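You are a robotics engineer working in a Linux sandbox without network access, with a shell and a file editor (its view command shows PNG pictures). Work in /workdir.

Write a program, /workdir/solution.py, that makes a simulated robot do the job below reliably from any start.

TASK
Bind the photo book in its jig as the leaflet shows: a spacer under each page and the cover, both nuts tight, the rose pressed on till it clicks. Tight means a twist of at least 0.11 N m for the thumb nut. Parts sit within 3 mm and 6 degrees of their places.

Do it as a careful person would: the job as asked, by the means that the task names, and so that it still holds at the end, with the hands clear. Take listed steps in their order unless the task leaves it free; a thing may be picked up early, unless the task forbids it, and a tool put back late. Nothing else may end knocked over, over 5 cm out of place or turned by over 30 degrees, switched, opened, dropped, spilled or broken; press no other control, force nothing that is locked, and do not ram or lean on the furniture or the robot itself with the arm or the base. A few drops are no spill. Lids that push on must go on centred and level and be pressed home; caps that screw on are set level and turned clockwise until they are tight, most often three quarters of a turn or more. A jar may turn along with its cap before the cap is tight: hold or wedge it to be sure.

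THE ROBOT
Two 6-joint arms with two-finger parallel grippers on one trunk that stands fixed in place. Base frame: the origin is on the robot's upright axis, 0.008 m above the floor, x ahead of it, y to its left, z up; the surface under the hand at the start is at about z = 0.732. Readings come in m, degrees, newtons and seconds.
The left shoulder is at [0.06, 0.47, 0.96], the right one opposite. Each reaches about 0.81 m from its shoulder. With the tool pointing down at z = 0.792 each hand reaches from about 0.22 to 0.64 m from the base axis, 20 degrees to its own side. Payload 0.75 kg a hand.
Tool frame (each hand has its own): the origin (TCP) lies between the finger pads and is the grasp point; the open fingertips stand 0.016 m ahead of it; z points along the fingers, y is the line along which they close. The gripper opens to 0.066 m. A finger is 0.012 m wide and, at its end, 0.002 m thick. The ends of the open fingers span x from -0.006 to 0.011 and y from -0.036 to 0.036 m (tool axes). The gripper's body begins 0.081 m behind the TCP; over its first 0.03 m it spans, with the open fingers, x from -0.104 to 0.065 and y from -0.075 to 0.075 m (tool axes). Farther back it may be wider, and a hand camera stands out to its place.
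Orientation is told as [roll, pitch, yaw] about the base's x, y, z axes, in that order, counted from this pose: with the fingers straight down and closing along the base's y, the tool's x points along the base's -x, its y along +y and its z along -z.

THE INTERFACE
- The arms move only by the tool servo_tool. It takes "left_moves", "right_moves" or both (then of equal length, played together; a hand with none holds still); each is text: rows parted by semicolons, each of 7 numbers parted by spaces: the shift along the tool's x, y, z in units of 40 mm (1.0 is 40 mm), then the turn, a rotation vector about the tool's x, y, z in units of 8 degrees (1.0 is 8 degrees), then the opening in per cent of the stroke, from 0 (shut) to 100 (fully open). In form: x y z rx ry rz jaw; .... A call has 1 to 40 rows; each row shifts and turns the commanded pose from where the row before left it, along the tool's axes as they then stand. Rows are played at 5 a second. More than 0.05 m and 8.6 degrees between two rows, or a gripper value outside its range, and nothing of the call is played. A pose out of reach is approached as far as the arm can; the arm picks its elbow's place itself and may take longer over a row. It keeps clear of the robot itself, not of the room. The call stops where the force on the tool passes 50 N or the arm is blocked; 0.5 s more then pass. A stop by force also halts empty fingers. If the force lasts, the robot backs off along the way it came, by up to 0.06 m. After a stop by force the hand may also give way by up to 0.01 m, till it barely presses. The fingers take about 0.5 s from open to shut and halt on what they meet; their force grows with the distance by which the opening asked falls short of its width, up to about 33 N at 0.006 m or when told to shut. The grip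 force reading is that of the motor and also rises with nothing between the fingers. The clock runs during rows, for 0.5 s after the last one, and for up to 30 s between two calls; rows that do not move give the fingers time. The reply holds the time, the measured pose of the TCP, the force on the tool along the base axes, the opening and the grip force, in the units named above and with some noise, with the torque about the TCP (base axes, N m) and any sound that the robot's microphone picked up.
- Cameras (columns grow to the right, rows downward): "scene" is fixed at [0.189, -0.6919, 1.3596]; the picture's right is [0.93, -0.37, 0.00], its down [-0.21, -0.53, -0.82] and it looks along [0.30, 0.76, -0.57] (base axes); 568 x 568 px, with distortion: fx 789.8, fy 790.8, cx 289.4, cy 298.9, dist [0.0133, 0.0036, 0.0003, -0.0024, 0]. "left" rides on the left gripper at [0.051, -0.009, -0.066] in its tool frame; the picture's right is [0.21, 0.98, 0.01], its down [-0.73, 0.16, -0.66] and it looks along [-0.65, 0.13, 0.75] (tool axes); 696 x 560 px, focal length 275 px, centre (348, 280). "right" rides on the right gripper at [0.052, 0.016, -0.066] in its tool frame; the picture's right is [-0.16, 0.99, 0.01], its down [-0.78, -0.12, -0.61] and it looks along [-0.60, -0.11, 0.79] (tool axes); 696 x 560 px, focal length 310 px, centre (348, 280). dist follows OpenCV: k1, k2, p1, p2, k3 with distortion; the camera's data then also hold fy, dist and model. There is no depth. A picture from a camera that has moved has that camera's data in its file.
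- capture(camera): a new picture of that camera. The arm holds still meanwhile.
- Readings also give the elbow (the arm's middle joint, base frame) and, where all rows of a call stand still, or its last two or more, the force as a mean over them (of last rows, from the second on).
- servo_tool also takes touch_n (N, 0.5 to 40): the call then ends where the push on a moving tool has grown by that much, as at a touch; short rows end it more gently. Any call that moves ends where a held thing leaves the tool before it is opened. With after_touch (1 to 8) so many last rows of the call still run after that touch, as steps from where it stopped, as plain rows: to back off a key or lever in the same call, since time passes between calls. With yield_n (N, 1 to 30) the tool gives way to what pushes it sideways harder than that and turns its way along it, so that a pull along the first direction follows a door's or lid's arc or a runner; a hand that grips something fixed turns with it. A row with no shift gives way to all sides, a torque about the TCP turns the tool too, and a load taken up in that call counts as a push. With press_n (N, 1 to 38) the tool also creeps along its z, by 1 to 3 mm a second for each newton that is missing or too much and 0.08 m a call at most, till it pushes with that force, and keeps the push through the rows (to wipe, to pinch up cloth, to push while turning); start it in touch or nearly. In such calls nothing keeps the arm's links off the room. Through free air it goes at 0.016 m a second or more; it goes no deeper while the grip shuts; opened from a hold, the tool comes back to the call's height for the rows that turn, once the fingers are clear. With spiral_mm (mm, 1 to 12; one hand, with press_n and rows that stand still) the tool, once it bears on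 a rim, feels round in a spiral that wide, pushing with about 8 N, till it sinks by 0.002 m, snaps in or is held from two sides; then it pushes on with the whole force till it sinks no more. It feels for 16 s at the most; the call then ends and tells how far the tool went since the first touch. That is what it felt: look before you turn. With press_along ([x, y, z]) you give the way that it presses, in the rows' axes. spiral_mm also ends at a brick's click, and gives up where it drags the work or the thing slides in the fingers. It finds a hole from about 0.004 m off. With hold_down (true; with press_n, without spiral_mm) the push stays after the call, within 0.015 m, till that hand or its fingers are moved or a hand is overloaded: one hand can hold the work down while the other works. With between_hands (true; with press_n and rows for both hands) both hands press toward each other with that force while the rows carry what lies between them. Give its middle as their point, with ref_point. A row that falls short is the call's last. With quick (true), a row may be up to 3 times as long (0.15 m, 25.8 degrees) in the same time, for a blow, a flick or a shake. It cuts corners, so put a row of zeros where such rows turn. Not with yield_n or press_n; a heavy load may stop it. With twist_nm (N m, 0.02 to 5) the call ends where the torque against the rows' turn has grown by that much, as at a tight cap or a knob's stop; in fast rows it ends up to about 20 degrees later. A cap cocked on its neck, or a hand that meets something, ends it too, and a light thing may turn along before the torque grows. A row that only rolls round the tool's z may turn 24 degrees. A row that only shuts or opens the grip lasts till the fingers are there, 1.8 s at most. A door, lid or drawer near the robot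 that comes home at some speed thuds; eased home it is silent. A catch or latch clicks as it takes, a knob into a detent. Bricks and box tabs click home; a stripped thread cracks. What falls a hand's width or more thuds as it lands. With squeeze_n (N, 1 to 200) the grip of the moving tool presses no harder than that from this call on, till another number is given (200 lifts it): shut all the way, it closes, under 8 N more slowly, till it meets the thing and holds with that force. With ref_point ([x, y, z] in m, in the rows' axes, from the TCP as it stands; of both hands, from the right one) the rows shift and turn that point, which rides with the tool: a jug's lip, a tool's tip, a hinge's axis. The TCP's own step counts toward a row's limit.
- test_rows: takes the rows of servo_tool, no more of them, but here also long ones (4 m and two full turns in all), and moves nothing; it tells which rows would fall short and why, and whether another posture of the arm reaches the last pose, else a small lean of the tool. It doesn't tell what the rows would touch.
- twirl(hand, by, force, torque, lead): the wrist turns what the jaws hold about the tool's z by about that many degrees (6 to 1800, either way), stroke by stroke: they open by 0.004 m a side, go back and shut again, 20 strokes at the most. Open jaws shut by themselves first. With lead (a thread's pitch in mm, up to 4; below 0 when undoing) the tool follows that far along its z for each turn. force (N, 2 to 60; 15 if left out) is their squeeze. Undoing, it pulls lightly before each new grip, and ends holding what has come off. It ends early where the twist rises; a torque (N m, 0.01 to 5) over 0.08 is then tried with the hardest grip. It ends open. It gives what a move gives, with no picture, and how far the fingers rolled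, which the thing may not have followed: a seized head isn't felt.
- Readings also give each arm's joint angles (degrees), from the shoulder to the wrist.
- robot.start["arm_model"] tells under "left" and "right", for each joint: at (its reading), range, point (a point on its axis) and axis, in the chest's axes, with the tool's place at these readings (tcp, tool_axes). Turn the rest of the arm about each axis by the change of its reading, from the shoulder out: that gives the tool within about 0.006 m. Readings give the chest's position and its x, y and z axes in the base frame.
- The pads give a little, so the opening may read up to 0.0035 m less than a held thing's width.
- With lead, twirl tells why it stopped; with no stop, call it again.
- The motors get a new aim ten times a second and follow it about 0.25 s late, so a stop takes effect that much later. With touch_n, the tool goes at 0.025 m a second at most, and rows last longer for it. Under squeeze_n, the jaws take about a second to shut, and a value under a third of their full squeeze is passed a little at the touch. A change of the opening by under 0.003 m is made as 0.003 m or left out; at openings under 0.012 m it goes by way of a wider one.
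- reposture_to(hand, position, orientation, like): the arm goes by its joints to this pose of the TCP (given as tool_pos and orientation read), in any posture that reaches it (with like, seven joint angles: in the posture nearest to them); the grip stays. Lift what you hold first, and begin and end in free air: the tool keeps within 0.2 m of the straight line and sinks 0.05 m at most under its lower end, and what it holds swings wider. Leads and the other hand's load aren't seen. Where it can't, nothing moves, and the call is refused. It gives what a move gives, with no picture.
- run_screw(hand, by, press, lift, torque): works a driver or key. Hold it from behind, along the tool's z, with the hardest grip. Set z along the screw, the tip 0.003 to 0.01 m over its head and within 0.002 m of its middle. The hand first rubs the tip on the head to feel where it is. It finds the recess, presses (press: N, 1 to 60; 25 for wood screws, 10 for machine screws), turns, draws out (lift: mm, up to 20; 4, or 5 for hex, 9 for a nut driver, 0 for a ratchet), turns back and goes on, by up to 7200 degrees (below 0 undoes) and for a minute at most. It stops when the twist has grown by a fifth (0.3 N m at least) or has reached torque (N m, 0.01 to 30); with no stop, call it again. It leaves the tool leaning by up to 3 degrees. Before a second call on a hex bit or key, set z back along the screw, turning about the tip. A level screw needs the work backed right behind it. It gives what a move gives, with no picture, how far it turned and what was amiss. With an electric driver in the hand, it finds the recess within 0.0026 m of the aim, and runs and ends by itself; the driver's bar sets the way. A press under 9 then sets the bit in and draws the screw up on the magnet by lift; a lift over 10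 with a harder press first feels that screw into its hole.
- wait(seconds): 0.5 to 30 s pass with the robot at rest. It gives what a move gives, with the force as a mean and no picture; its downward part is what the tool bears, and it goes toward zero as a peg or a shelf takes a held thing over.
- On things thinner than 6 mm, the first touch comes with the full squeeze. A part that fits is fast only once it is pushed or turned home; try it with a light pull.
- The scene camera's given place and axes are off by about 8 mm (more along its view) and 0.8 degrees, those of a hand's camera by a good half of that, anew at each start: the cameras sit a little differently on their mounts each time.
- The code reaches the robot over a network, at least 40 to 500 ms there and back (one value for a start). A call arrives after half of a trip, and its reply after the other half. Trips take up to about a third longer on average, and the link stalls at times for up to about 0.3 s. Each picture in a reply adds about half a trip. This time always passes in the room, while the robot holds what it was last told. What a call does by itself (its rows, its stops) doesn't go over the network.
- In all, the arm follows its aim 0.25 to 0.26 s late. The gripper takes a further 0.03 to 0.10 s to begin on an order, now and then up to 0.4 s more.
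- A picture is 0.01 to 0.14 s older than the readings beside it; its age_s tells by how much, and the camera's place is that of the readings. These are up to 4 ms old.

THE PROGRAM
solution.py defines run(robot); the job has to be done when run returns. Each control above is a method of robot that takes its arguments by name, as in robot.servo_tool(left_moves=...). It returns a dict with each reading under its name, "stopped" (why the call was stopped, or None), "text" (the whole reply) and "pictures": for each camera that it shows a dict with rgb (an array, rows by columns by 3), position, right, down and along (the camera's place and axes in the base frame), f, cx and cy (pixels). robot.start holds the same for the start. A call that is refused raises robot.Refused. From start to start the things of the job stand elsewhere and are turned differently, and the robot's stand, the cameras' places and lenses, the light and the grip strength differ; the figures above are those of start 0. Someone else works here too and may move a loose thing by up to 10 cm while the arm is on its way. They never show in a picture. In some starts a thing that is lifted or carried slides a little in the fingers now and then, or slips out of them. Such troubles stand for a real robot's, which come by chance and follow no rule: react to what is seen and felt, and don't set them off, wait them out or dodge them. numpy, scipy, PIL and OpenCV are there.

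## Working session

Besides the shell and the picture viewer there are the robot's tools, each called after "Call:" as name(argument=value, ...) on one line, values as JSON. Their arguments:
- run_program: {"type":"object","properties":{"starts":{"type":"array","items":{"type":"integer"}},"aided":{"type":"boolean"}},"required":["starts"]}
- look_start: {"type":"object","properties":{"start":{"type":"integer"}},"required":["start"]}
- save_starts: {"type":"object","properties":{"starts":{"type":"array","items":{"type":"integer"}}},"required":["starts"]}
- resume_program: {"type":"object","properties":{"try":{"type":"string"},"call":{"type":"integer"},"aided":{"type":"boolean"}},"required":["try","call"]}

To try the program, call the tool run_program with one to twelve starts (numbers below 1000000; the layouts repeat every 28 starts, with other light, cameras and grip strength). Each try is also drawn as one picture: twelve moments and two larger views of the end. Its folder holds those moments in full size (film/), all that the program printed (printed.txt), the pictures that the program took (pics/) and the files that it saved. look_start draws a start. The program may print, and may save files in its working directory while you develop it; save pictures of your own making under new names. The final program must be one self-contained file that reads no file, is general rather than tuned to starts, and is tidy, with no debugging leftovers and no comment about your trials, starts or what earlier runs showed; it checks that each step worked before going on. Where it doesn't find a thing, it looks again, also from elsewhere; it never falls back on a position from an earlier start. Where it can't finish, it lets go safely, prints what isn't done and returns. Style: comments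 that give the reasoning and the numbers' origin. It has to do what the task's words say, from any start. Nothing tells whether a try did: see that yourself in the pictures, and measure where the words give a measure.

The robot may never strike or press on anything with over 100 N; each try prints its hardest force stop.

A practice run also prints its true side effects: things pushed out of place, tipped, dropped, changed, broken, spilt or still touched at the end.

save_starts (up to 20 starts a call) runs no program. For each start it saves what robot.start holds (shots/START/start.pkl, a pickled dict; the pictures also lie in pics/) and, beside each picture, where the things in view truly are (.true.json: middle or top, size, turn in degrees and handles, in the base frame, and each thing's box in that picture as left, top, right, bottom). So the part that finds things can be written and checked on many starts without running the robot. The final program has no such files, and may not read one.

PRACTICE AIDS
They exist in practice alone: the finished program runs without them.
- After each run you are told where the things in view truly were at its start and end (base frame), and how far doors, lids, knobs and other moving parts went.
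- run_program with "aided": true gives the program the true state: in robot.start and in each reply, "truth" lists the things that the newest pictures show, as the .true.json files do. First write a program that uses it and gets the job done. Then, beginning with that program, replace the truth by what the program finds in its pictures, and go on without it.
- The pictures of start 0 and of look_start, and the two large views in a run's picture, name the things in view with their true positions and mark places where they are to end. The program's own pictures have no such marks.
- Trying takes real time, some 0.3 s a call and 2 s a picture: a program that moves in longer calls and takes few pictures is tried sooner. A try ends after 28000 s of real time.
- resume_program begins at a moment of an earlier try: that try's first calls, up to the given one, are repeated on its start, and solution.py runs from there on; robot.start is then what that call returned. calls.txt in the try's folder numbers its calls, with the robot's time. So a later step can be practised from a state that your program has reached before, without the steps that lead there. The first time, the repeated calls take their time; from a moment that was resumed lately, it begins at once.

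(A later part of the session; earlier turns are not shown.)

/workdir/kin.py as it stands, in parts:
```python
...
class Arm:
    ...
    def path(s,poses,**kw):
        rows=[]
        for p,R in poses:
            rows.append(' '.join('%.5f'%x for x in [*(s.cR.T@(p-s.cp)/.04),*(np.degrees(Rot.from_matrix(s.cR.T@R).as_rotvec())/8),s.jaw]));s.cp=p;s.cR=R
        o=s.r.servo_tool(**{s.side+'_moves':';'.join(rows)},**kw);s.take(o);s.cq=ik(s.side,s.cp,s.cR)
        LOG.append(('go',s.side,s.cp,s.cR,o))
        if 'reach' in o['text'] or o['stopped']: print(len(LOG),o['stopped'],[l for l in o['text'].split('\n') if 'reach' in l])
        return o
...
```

Call:
run_program(starts=[538696,561580,415153,529113,36411])

```text
start 538696: the program ran to its end; ended at 1641 s after 908 calls; force stops 0; side effects: none; picture: runs/066_start538696/film.png
truly, at the start (base frame, m): spacer strip middle [0.308, 0.045, 0.745], turned 1.0 degrees; book page middle [0.523, 0.164, 0.746], turned -97.0 degrees; spacer strip middle [0.322, 0.013, 0.745], turned 10.0 degrees; book page middle [0.323, -0.237, 0.747], turned -89.0 degrees; spacer strip middle [0.308, -0.063, 0.745], turned -2.0 degrees; book page middle [0.427, 0.182, 0.746], turned 83.0 degrees; spacer strip middle [0.313, -0.102, 0.745], turned 2.0 degrees; book page middle [0.338, 0.197, 0.746], turned -110.0 degrees; spacer strip middle [0.311, -0.144, 0.745], turned 21.0 degrees; book cover middle [0.423, -0.217, 0.747], turned 83.0 degrees; thumb nut middle [0.24, -0.212, 0.739], turned -65.0 degrees; thumb nut middle [0.502, -0.09, 0.739], turned 144.0 degrees; rose button middle [0.553, -0.118, 0.741], turned -178.0 degrees; board rest middle [0.372, -0.222, 0.738], turned -75.0 degrees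; board rest middle [0.31, -0.042, 0.738], turned 1.0 degrees; board rest middle [0.429, 0.179, 0.738], turned -102.0 degrees
truly, at the end (base frame, m): spacer strip middle [0.456, -0.029, 0.758], turned 92.0 degrees; book page middle [0.437, -0.03, 0.743], turned -87.0 degrees; spacer strip middle [0.456, -0.029, 0.751], turned 92.0 degrees; book page middle [0.437, -0.03, 0.75], turned -88.0 degrees; spacer strip middle [0.457, -0.029, 0.764], turned -88.0 degrees; book page middle [0.437, -0.03, 0.756], turned -88.0 degrees; spacer strip middle [0.457, -0.03, 0.744], turned -88.0 degrees; book page middle [0.437, -0.029, 0.763], turned -88.0 degrees; spacer strip middle [0.456, -0.029, 0.738], turned -87.0 degrees; book cover middle [0.438, -0.029, 0.77], turned -88.0 degrees; thumb nut middle [0.455, 0.006, 0.775], turned 170.0 degrees; thumb nut middle [0.457, -0.064, 0.775], turned -119.0 degrees; rose button middle [0.43, -0.03, 0.777], turned -93.0 degrees; chimney middle [0.363, 0.391, 0.748], turned -114.0 degrees; shop counter middle [0.277, 0.362, 0.748], turned -70.0 degrees; pink mailer left wall top middle [0.312, -0.447, 0.734], turned to -0.0 degrees (shut 90.0, open 0.0)
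truly, parts that move: pink mailer left wall top turns from 90 (shut) to 0 (open) degrees: -0 at the start, -0 to -0 on the way, -0 at the end; pink mailer left inner wall turns from 90 (shut) to 0 (open) degrees: -0 at the start, -0 to -0 on the way, -0 at the end; pink mailer left outer wall turns from 90 (shut) to 0 (open) degrees: -0 at the start, -0 to -0 on the way, -0 at the end
The book is bound, the rose has clicked, and both nuts are tight.

start 561580: the program ran to its end; ended at 2086 s after 1308 calls; force stops 0; side effects: none; picture: runs/066_start561580/film.png
truly, at the start (base frame, m): spacer strip middle [0.388, 0.135, 0.758], turned -15.0 degrees; book page middle [0.458, -0.137, 0.761], turned 92.0 degrees; spacer strip middle [0.372, 0.105, 0.759], turned -18.0 degrees; book page middle [0.511, 0.238, 0.761], turned 102.0 degrees; spacer strip middle [0.361, 0.073, 0.759], turned -10.0 degrees; book page middle [0.363, -0.14, 0.761], turned -99.0 degrees; spacer strip middle [0.362, 0.023, 0.759], turned -11.0 degrees; book page middle [0.418, 0.226, 0.761], turned -65.0 degrees; spacer strip middle [0.349, -0.018, 0.759], turned -8.0 degrees; book cover middle [0.592, 0.25, 0.762], turned -85.0 degrees; thumb nut middle [0.535, -0.072, 0.753], turned 70.0 degrees; thumb nut middle [0.587, -0.051, 0.753], turned 23.0 degrees; rose button middle [0.562, -0.143, 0.755], turned 85.0 degrees; board rest middle [0.348, 0.061, 0.752], turned -9.0 degrees; board rest middle [0.514, 0.239, 0.752], turned -85.0 degrees; dress form middle [0.356, 0.418, 0.763], turned -65.0 degrees
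truly, at the end (base frame, m): book page middle [0.509, 0.049, 0.757], turned -89.0 degrees; book page middle [0.51, 0.048, 0.764], turned -88.0 degrees; book page middle [0.51, 0.048, 0.77], turned -88.0 degrees; book page middle [0.509, 0.049, 0.777], turned -88.0 degrees; book cover middle [0.51, 0.049, 0.784], turned -88.0 degrees; thumb nut middle [0.53, 0.015, 0.789], turned -178.0 degrees; thumb nut middle [0.528, 0.084, 0.789], turned -97.0 degrees; rose button middle [0.502, 0.048, 0.791], turned 175.0 degrees; pink mailer front wall middle [0.326, -0.453, 0.749], turned to 0.0 degrees (shut 90.0, open 0.0); dress form middle [0.356, 0.418, 0.763], turned -65.0 degrees; shop counter middle [0.401, 0.44, 0.763], turned -75.0 degrees; pink mailer right front ear middle [0.317, -0.549, 0.749], turned to 0.0 degrees (shut 90.0, open 0.0); pink mailer left front ear middle [0.338, -0.357, 0.749], turned to 0.0 degrees (shut 90.0, open 0.0); pink mailer middle [0.405, -0.461, 0.749], turned -96.0 degrees; chimney middle [0.448, 0.483, 0.764], turned -78.0 degrees; rose pot middle [0.456, 0.418, 0.763], turned -46.0 degrees
truly, parts that move: pink mailer left inner wall turns from 90 (shut) to 0 (open) degrees: -0 at the start, -0 to 0.1 on the way, 0 at the end; pink mailer left wall top turns from 90 (shut) to 0 (open) degrees: -0 at the start, -0.1 to -0 on the way, -0 at the end; pink mailer left front ear turns from 90 (shut) to 0 (open) degrees: -0 at the start, -0 to -0 on the way, 0 at the end; pink mailer left outer wall turns from 90 (shut) to 0 (open) degrees: -0 at the start, -0 to -0 on the way, -0 at the end; pink mailer front wall turns from 90 (shut) to 0 (open) degrees: 0 at the start, 0 to 0 on the way, 0 at the end; pink mailer right front ear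 turns from 90 (shut) to 0 (open) degrees: 0 at the start, 0 to 0 on the way, 0 at the end
The book is bound, the rose has clicked, and both nuts are tight.

start 415153: the program ran to its end; ended at 2737 s after 1649 calls; force stops 0; side effects: none; picture: runs/066_start415153/film.png
truly, at the start (base frame, m): spacer strip middle [0.395, 0.051, 0.749], turned 13.0 degrees; book page middle [0.607, 0.188, 0.76], turned -102.0 degrees; spacer strip middle [0.408, -0.003, 0.759], turned 3.0 degrees; book page middle [0.539, -0.262, 0.76], turned -113.0 degrees; spacer strip middle [0.404, -0.022, 0.759], turned 6.0 degrees; book page middle [0.442, 0.181, 0.76], turned -89.0 degrees; spacer strip middle [0.424, -0.075, 0.756], turned 13.0 degrees; book page middle [0.445, -0.234, 0.76], turned 39.0 degrees; spacer strip middle [0.433, -0.117, 0.754], turned 13.0 degrees; book cover middle [0.522, 0.184, 0.761], turned 91.0 degrees; thumb nut middle [0.35, -0.206, 0.753], turned -19.0 degrees; thumb nut middle [0.65, -0.163, 0.753], turned -180.0 degrees; rose button middle [0.535, -0.118, 0.755], turned 0.0 degrees; board rest middle [0.382, -0.067, 0.752], turned -21.0 degrees; dress form middle [0.389, 0.315, 0.764], turned -31.0 degrees; board rest middle [0.522, 0.184, 0.752], turned -89.0 degrees
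truly, at the end (base frame, m): book page middle [0.558, -0.029, 0.757], turned -89.0 degrees; book page middle [0.559, -0.028, 0.764], turned -89.0 degrees; book page middle [0.559, -0.028, 0.771], turned -90.0 degrees; book page middle [0.559, -0.028, 0.778], turned -90.0 degrees; book cover middle [0.559, -0.027, 0.785], turned -89.0 degrees; thumb nut middle [0.579, -0.063, 0.79], turned -23.0 degrees; thumb nut middle [0.578, 0.008, 0.79], turned 13.0 degrees; pink mailer left front ear middle [0.381, -0.498, 0.749], turned to -0.0 degrees (shut 90.0, open 0.0); pink mailer left inner wall middle [0.437, -0.402, 0.749], turned to -0.0 degrees (shut 90.0, open 0.0); pink mailer left wall top middle [0.445, -0.434, 0.749], turned to -0.0 degrees (shut 90.0, open 0.0); pink mailer left outer wall middle [0.454, -0.467, 0.749], turned to -0.0 degrees (shut 90.0, open 0.0); pink mailer front wall middle [0.403, -0.592, 0.749], turned to 0.0 degrees (shut 90.0, open 0.0); shop base middle [0.484, 0.568, 0.754], turned -65.0 degrees; pink mailer middle [0.48, -0.573, 0.749], turned -76.0 degrees; pink mailer left back ear middle [0.532, -0.46, 0.749], turned to 0.0 degrees (shut 90.0, open 0.0); rose pot middle [0.519, 0.325, 0.762], turned -134.0 degrees
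truly, parts that move: pink mailer left inner wall turns from 90 (shut) to 0 (open) degrees: -0 at the start, -0 to -0 on the way, -0 at the end; pink mailer left wall top turns from 90 (shut) to 0 (open) degrees: -0 at the start, -0 to -0 on the way, -0 at the end; pink mailer left outer wall turns from 90 (shut) to 0 (open) degrees: -0 at the start, -0 to -0 on the way, -0 at the end; pink mailer left back ear turns from 90 (shut) to 0 (open) degrees: 0 at the start, 0 to 0 on the way, 0 at the end; pink mailer left lid wing turns from 90 (shut) to 0 (open) degrees: 0 at the start, 0 to 0 on the way, 0 at the end; pink mailer left front ear turns from 90 (shut) to 0 (open) degrees: -0 at the start, -0 to -0 on the way, -0 at the end; pink mailer front wall turns from 90 (shut) to 0 (open) degrees: 0 at the start, 0 to 0 on the way, 0 at the end
Looking again, since the part is no longer where it was.
The book is bound, the rose has clicked, and both nuts are tight.

start 529113: the program ran to its end; ended at 3817 s after 2165 calls; force stops 0; side effects: none; picture: runs/066_start529113/film.png
truly, at the start (base frame, m): spacer strip middle [0.395, 0.051, 0.749], turned 13.0 degrees; book page middle [0.607, 0.189, 0.76], turned -102.0 degrees; spacer strip middle [0.408, -0.003, 0.759], turned 3.0 degrees; book page middle [0.539, -0.262, 0.76], turned -113.0 degrees; spacer strip middle [0.404, -0.022, 0.759], turned 6.0 degrees; book page middle [0.442, 0.181, 0.76], turned -89.0 degrees; spacer strip middle [0.424, -0.075, 0.756], turned 13.0 degrees; book page middle [0.445, -0.233, 0.76], turned 39.0 degrees; spacer strip middle [0.433, -0.117, 0.754], turned 13.0 degrees; book cover middle [0.522, 0.184, 0.761], turned 91.0 degrees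; thumb nut middle [0.35, -0.206, 0.753], turned -19.0 degrees; thumb nut middle [0.651, -0.163, 0.753], turned -180.0 degrees; rose button middle [0.535, -0.118, 0.755], turned 0.0 degrees; board rest middle [0.382, -0.067, 0.752], turned -21.0 degrees; board rest middle [0.495, -0.247, 0.752], turned -107.0 degrees; dress form middle [0.389, 0.315, 0.764], turned -31.0 degrees
truly, at the end (base frame, m): book page middle [0.558, -0.027, 0.757], turned -89.0 degrees; book page middle [0.558, -0.028, 0.764], turned -90.0 degrees; book page middle [0.558, -0.028, 0.771], turned -90.0 degrees; book page middle [0.559, -0.028, 0.778], turned -90.0 degrees; book cover middle [0.559, -0.027, 0.785], turned -90.0 degrees; thumb nut middle [0.578, -0.063, 0.79], turned -13.0 degrees; thumb nut middle [0.578, 0.008, 0.79], turned 23.0 degrees; rose button middle [0.551, -0.028, 0.792], turned 16.0 degrees; pink mailer left front ear middle [0.381, -0.498, 0.749], turned to -0.0 degrees (shut 90.0, open 0.0); chimney middle [0.455, 0.407, 0.762], turned -125.0 degrees; pink mailer left inner wall middle [0.438, -0.402, 0.749], turned to -0.0 degrees (shut 90.0, open 0.0); pink mailer left wall top middle [0.446, -0.434, 0.749], turned to -0.0 degrees (shut 90.0, open 0.0); pink mailer left outer wall middle [0.454, -0.467, 0.749], turned to -0.0 degrees (shut 90.0, open 0.0); pink mailer front wall middle [0.403, -0.592, 0.749], turned to 0.0 degrees (shut 90.0, open 0.0); shop base middle [0.483, 0.568, 0.754], turned -65.0 degrees; pink mailer middle [0.48, -0.573, 0.749], turned -76.0 degrees
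truly, parts that move: pink mailer left inner wall turns from 90 (shut) to 0 (open) degrees: -0 at the start, -0 to -0 on the way, -0 at the end; pink mailer left wall top turns from 90 (shut) to 0 (open) degrees: -0 at the start, -0 to -0 on the way, -0 at the end; pink mailer left outer wall turns from 90 (shut) to 0 (open) degrees: -0 at the start, -0 to -0 on the way, -0 at the end; pink mailer left front ear turns from 90 (shut) to 0 (open) degrees: -0 at the start, -0 to -0 on the way, -0 at the end; pink mailer front wall turns from 90 (shut) to 0 (open) degrees: 0 at the start, 0 to 0 on the way, 0 at the end
Looking again, since the right arm stopped short: stopped in row 11 (right hand): the held thing left the tool; the commanded pose is now the measured one.
Looking again, since the part did not go on.
Looking again, since the part did not go on.
Looking again, since the nut is not tight on the cover.
The book is bound, the rose has clicked, and both nuts are tight.

start 36411: the program ran to its end; ended at 1982 s after 924 calls; force stops 0; side effects: none; picture: runs/066_start36411/film.png
truly, at the start (base frame, m): spacer strip middle [0.371, -0.041, 0.753], turned 20.0 degrees; book page middle [0.517, -0.353, 0.755], turned 105.0 degrees; spacer strip middle [0.357, -0.081, 0.753], turned 16.0 degrees; book page middle [0.398, 0.067, 0.755], turned -89.0 degrees; spacer strip middle [0.379, -0.144, 0.753], turned 8.0 degrees; book page middle [0.588, 0.066, 0.755], turned 97.0 degrees; spacer strip middle [0.369, -0.187, 0.753], turned 5.0 degrees; book page middle [0.494, 0.061, 0.755], turned -82.0 degrees; spacer strip middle [0.373, -0.235, 0.751], turned 5.0 degrees; book cover middle [0.428, -0.366, 0.755], turned -68.0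 degrees; thumb nut middle [0.316, -0.293, 0.747], turned 132.0 degrees; thumb nut middle [0.276, -0.184, 0.747], turned 170.0 degrees; rose button middle [0.614, -0.128, 0.749], turned 78.0 degrees; board rest middle [0.474, -0.366, 0.746], turned -73.0 degrees; dress form middle [0.388, 0.196, 0.757], turned -130.0 degrees; board rest middle [0.493, 0.066, 0.747], turned -93.0 degrees
truly, at the end (base frame, m): spacer strip middle [0.522, -0.159, 0.746], turned 85.0 degrees; book page middle [0.503, -0.158, 0.751], turned -95.0 degrees; spacer strip middle [0.522, -0.159, 0.76], turned -96.0 degrees; book page middle [0.503, -0.158, 0.758], turned -95.0 degrees; spacer strip middle [0.522, -0.16, 0.766], turned -96.0 degrees; book page middle [0.503, -0.157, 0.765], turned -96.0 degrees; spacer strip middle [0.522, -0.16, 0.753], turned -95.0 degrees; book page middle [0.504, -0.157, 0.772], turned -96.0 degrees; book cover middle [0.504, -0.158, 0.779], turned -95.0 degrees; thumb nut middle [0.526, -0.125, 0.784], turned -18.0 degrees; rose button middle [0.496, -0.157, 0.786], turned 140.0 degrees; pink mailer left inner wall middle [0.372, -0.503, 0.743], turned to -0.0 degrees (shut 90.0, open 0.0); pink mailer left wall top middle [0.372, -0.536, 0.743], turned to -0.0 degrees (shut 90.0, open 0.0); pink mailer left front ear middle [0.295, -0.584, 0.743], turned to -0.0 degrees (shut 90.0, open 0.0); pink mailer left outer wall middle [0.373, -0.57, 0.743], turned to -0.0 degrees (shut 90.0, open 0.0); shop base middle [0.493, 0.406, 0.749], turned -88.0 degrees
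truly, parts that move: pink mailer left inner wall turns from 90 (shut) to 0 (open) degrees: -0 at the start, -0 to -0 on the way, -0 at the end; pink mailer left wall top turns from 90 (shut) to 0 (open) degrees: -0 at the start, -0 to -0 on the way, -0 at the end; pink mailer left outer wall turns from 90 (shut) to 0 (open) degrees: -0 at the start, -0 to -0 on the way, -0 at the end; pink mailer left front ear turns from 90 (shut) to 0 (open) degrees: -0 at the start, -0 to -0 on the way, -0 at the end
The book is bound, the rose has clicked, and both nuts are tight.
```

```bash
cd /workdir && md5sum solution.py final2.py runs/066_start36411/solution.py && python - <<'E'
import glob,cv2,numpy as np,os,re
rows=[]
for d in sorted(glob.glob('runs/06[56]_*')):
    fs=sorted(glob.glob(d+'/pics/*.png'),key=lambda f:int(re.match(r'\d+',os.path.basename(f))[0]))
    print(d,len(fs),[os.path.basename(f) for f in fs[-4:]])
    if any(k in d for k in('415153','36411','529113')):
        r=[]
        for f in fs[-3:]:
            im=cv2.resize(cv2.imread(f),(560,450));cv2.putText(im,d[14:]+' '+os.path.basename(f),(5,22),0,.7,(0,0,255),2);r.append(im)
        rows.append(np.hstack(r))
cv2.imwrite('v/end3.png',np.vstack(rows))
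E
```

```text
86c6c2d2c82f42438623f6423b0f0da0  solution.py
86c6c2d2c82f42438623f6423b0f0da0  final2.py
86c6c2d2c82f42438623f6423b0f0da0  runs/066_start36411/solution.py
runs/065_start280003 191 ['1162_left.png', '1164_left.png', '1166_left.png', '1168_left.png']
runs/065_start280013 188 ['1069_right.png', '1071_right.png', '1074_right.png', '1077_right.png']
runs/065_start354997 216 ['1096_right.png', '1098_right.png', '1101_right.png', '1104_right.png']
runs/065_start639887 174 ['1175_left.png', '1178_left.png', '1180_left.png', '1182_left.png']
runs/065_start748199 161 ['903_right.png', '905_right.png', '907_right.png', '909_right.png']
runs/066_start36411 166 ['978_right.png', '980_right.png', '982_right.png', '985_right.png']
runs/066_start415153 286 ['1711_right.png', '1713_right.png', '1715_right.png', '1717_right.png']
runs/066_start529113 358 ['2233_right.png', '2235_right.png', '2237_right.png', '2239_right.png']
runs/066_start538696 158 ['959_right.png', '961_right.png', '964_right.png', '967_right.png']
runs/066_start561580 207 ['1364_left.png', '1366_left.png', '1368_left.png', '1370_left.png']
```

View /workdir/v/end3.png

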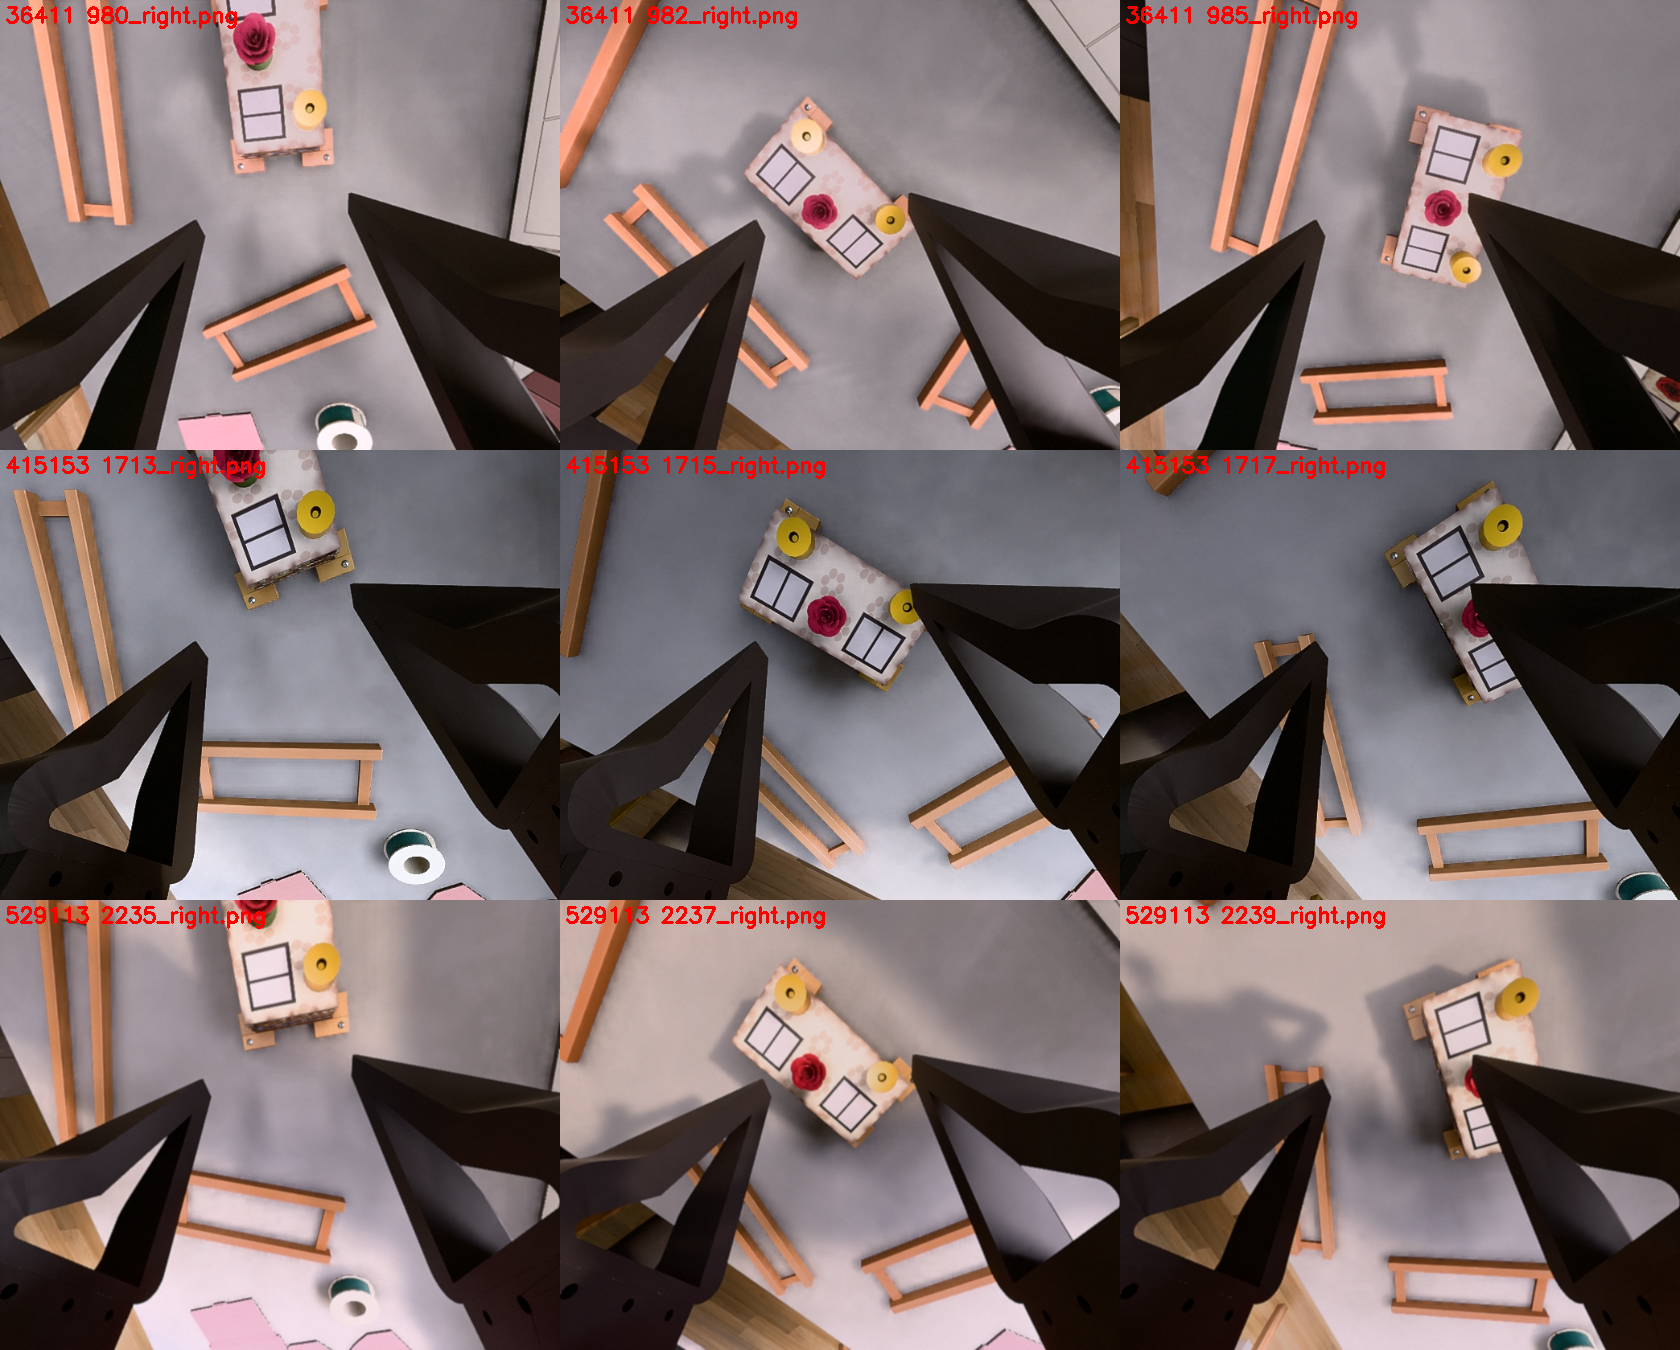

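View /workdir/runs/066_start529113/film.png

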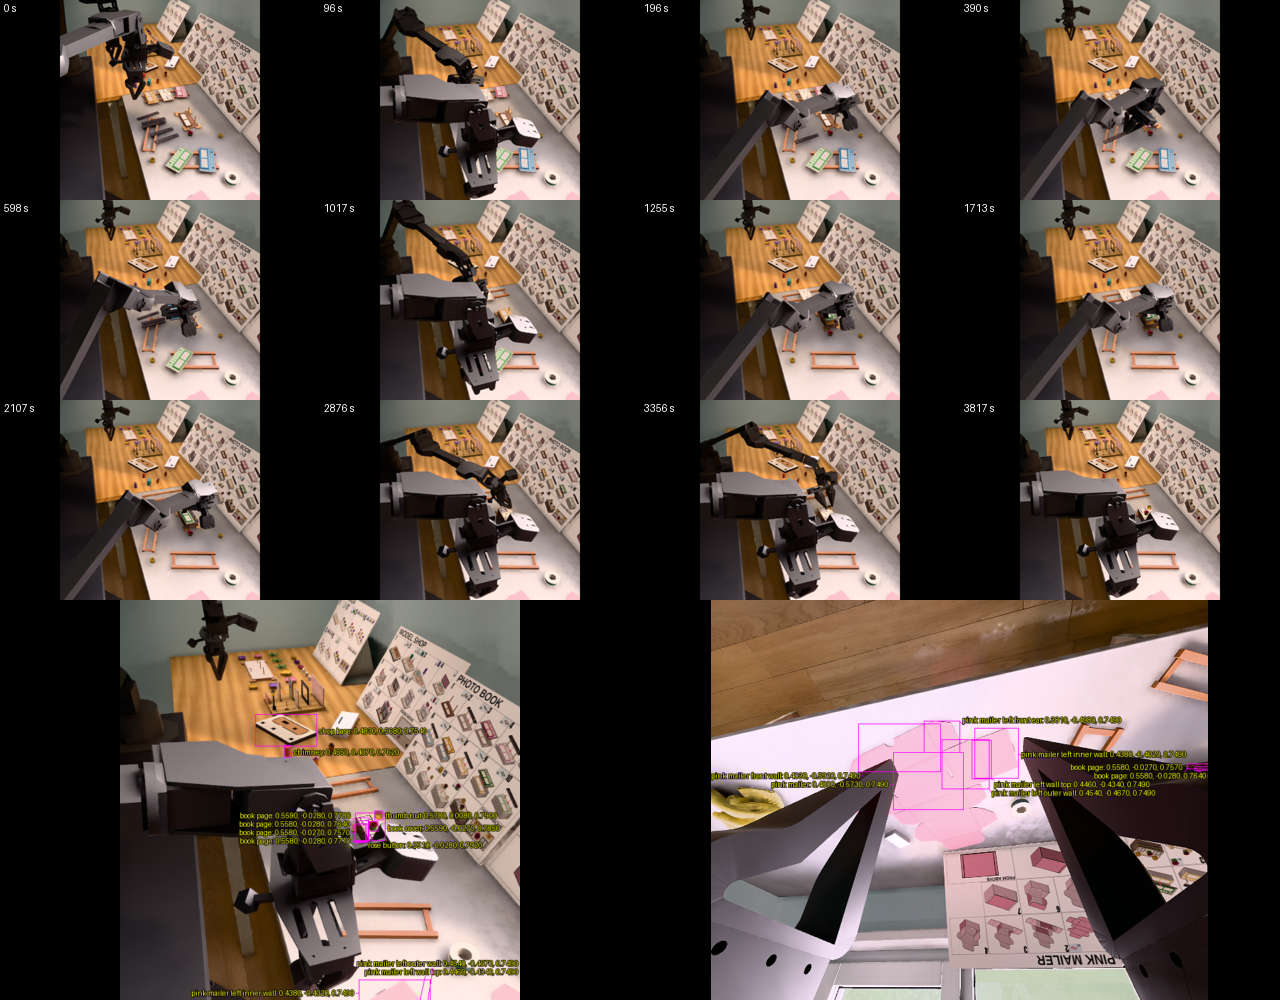

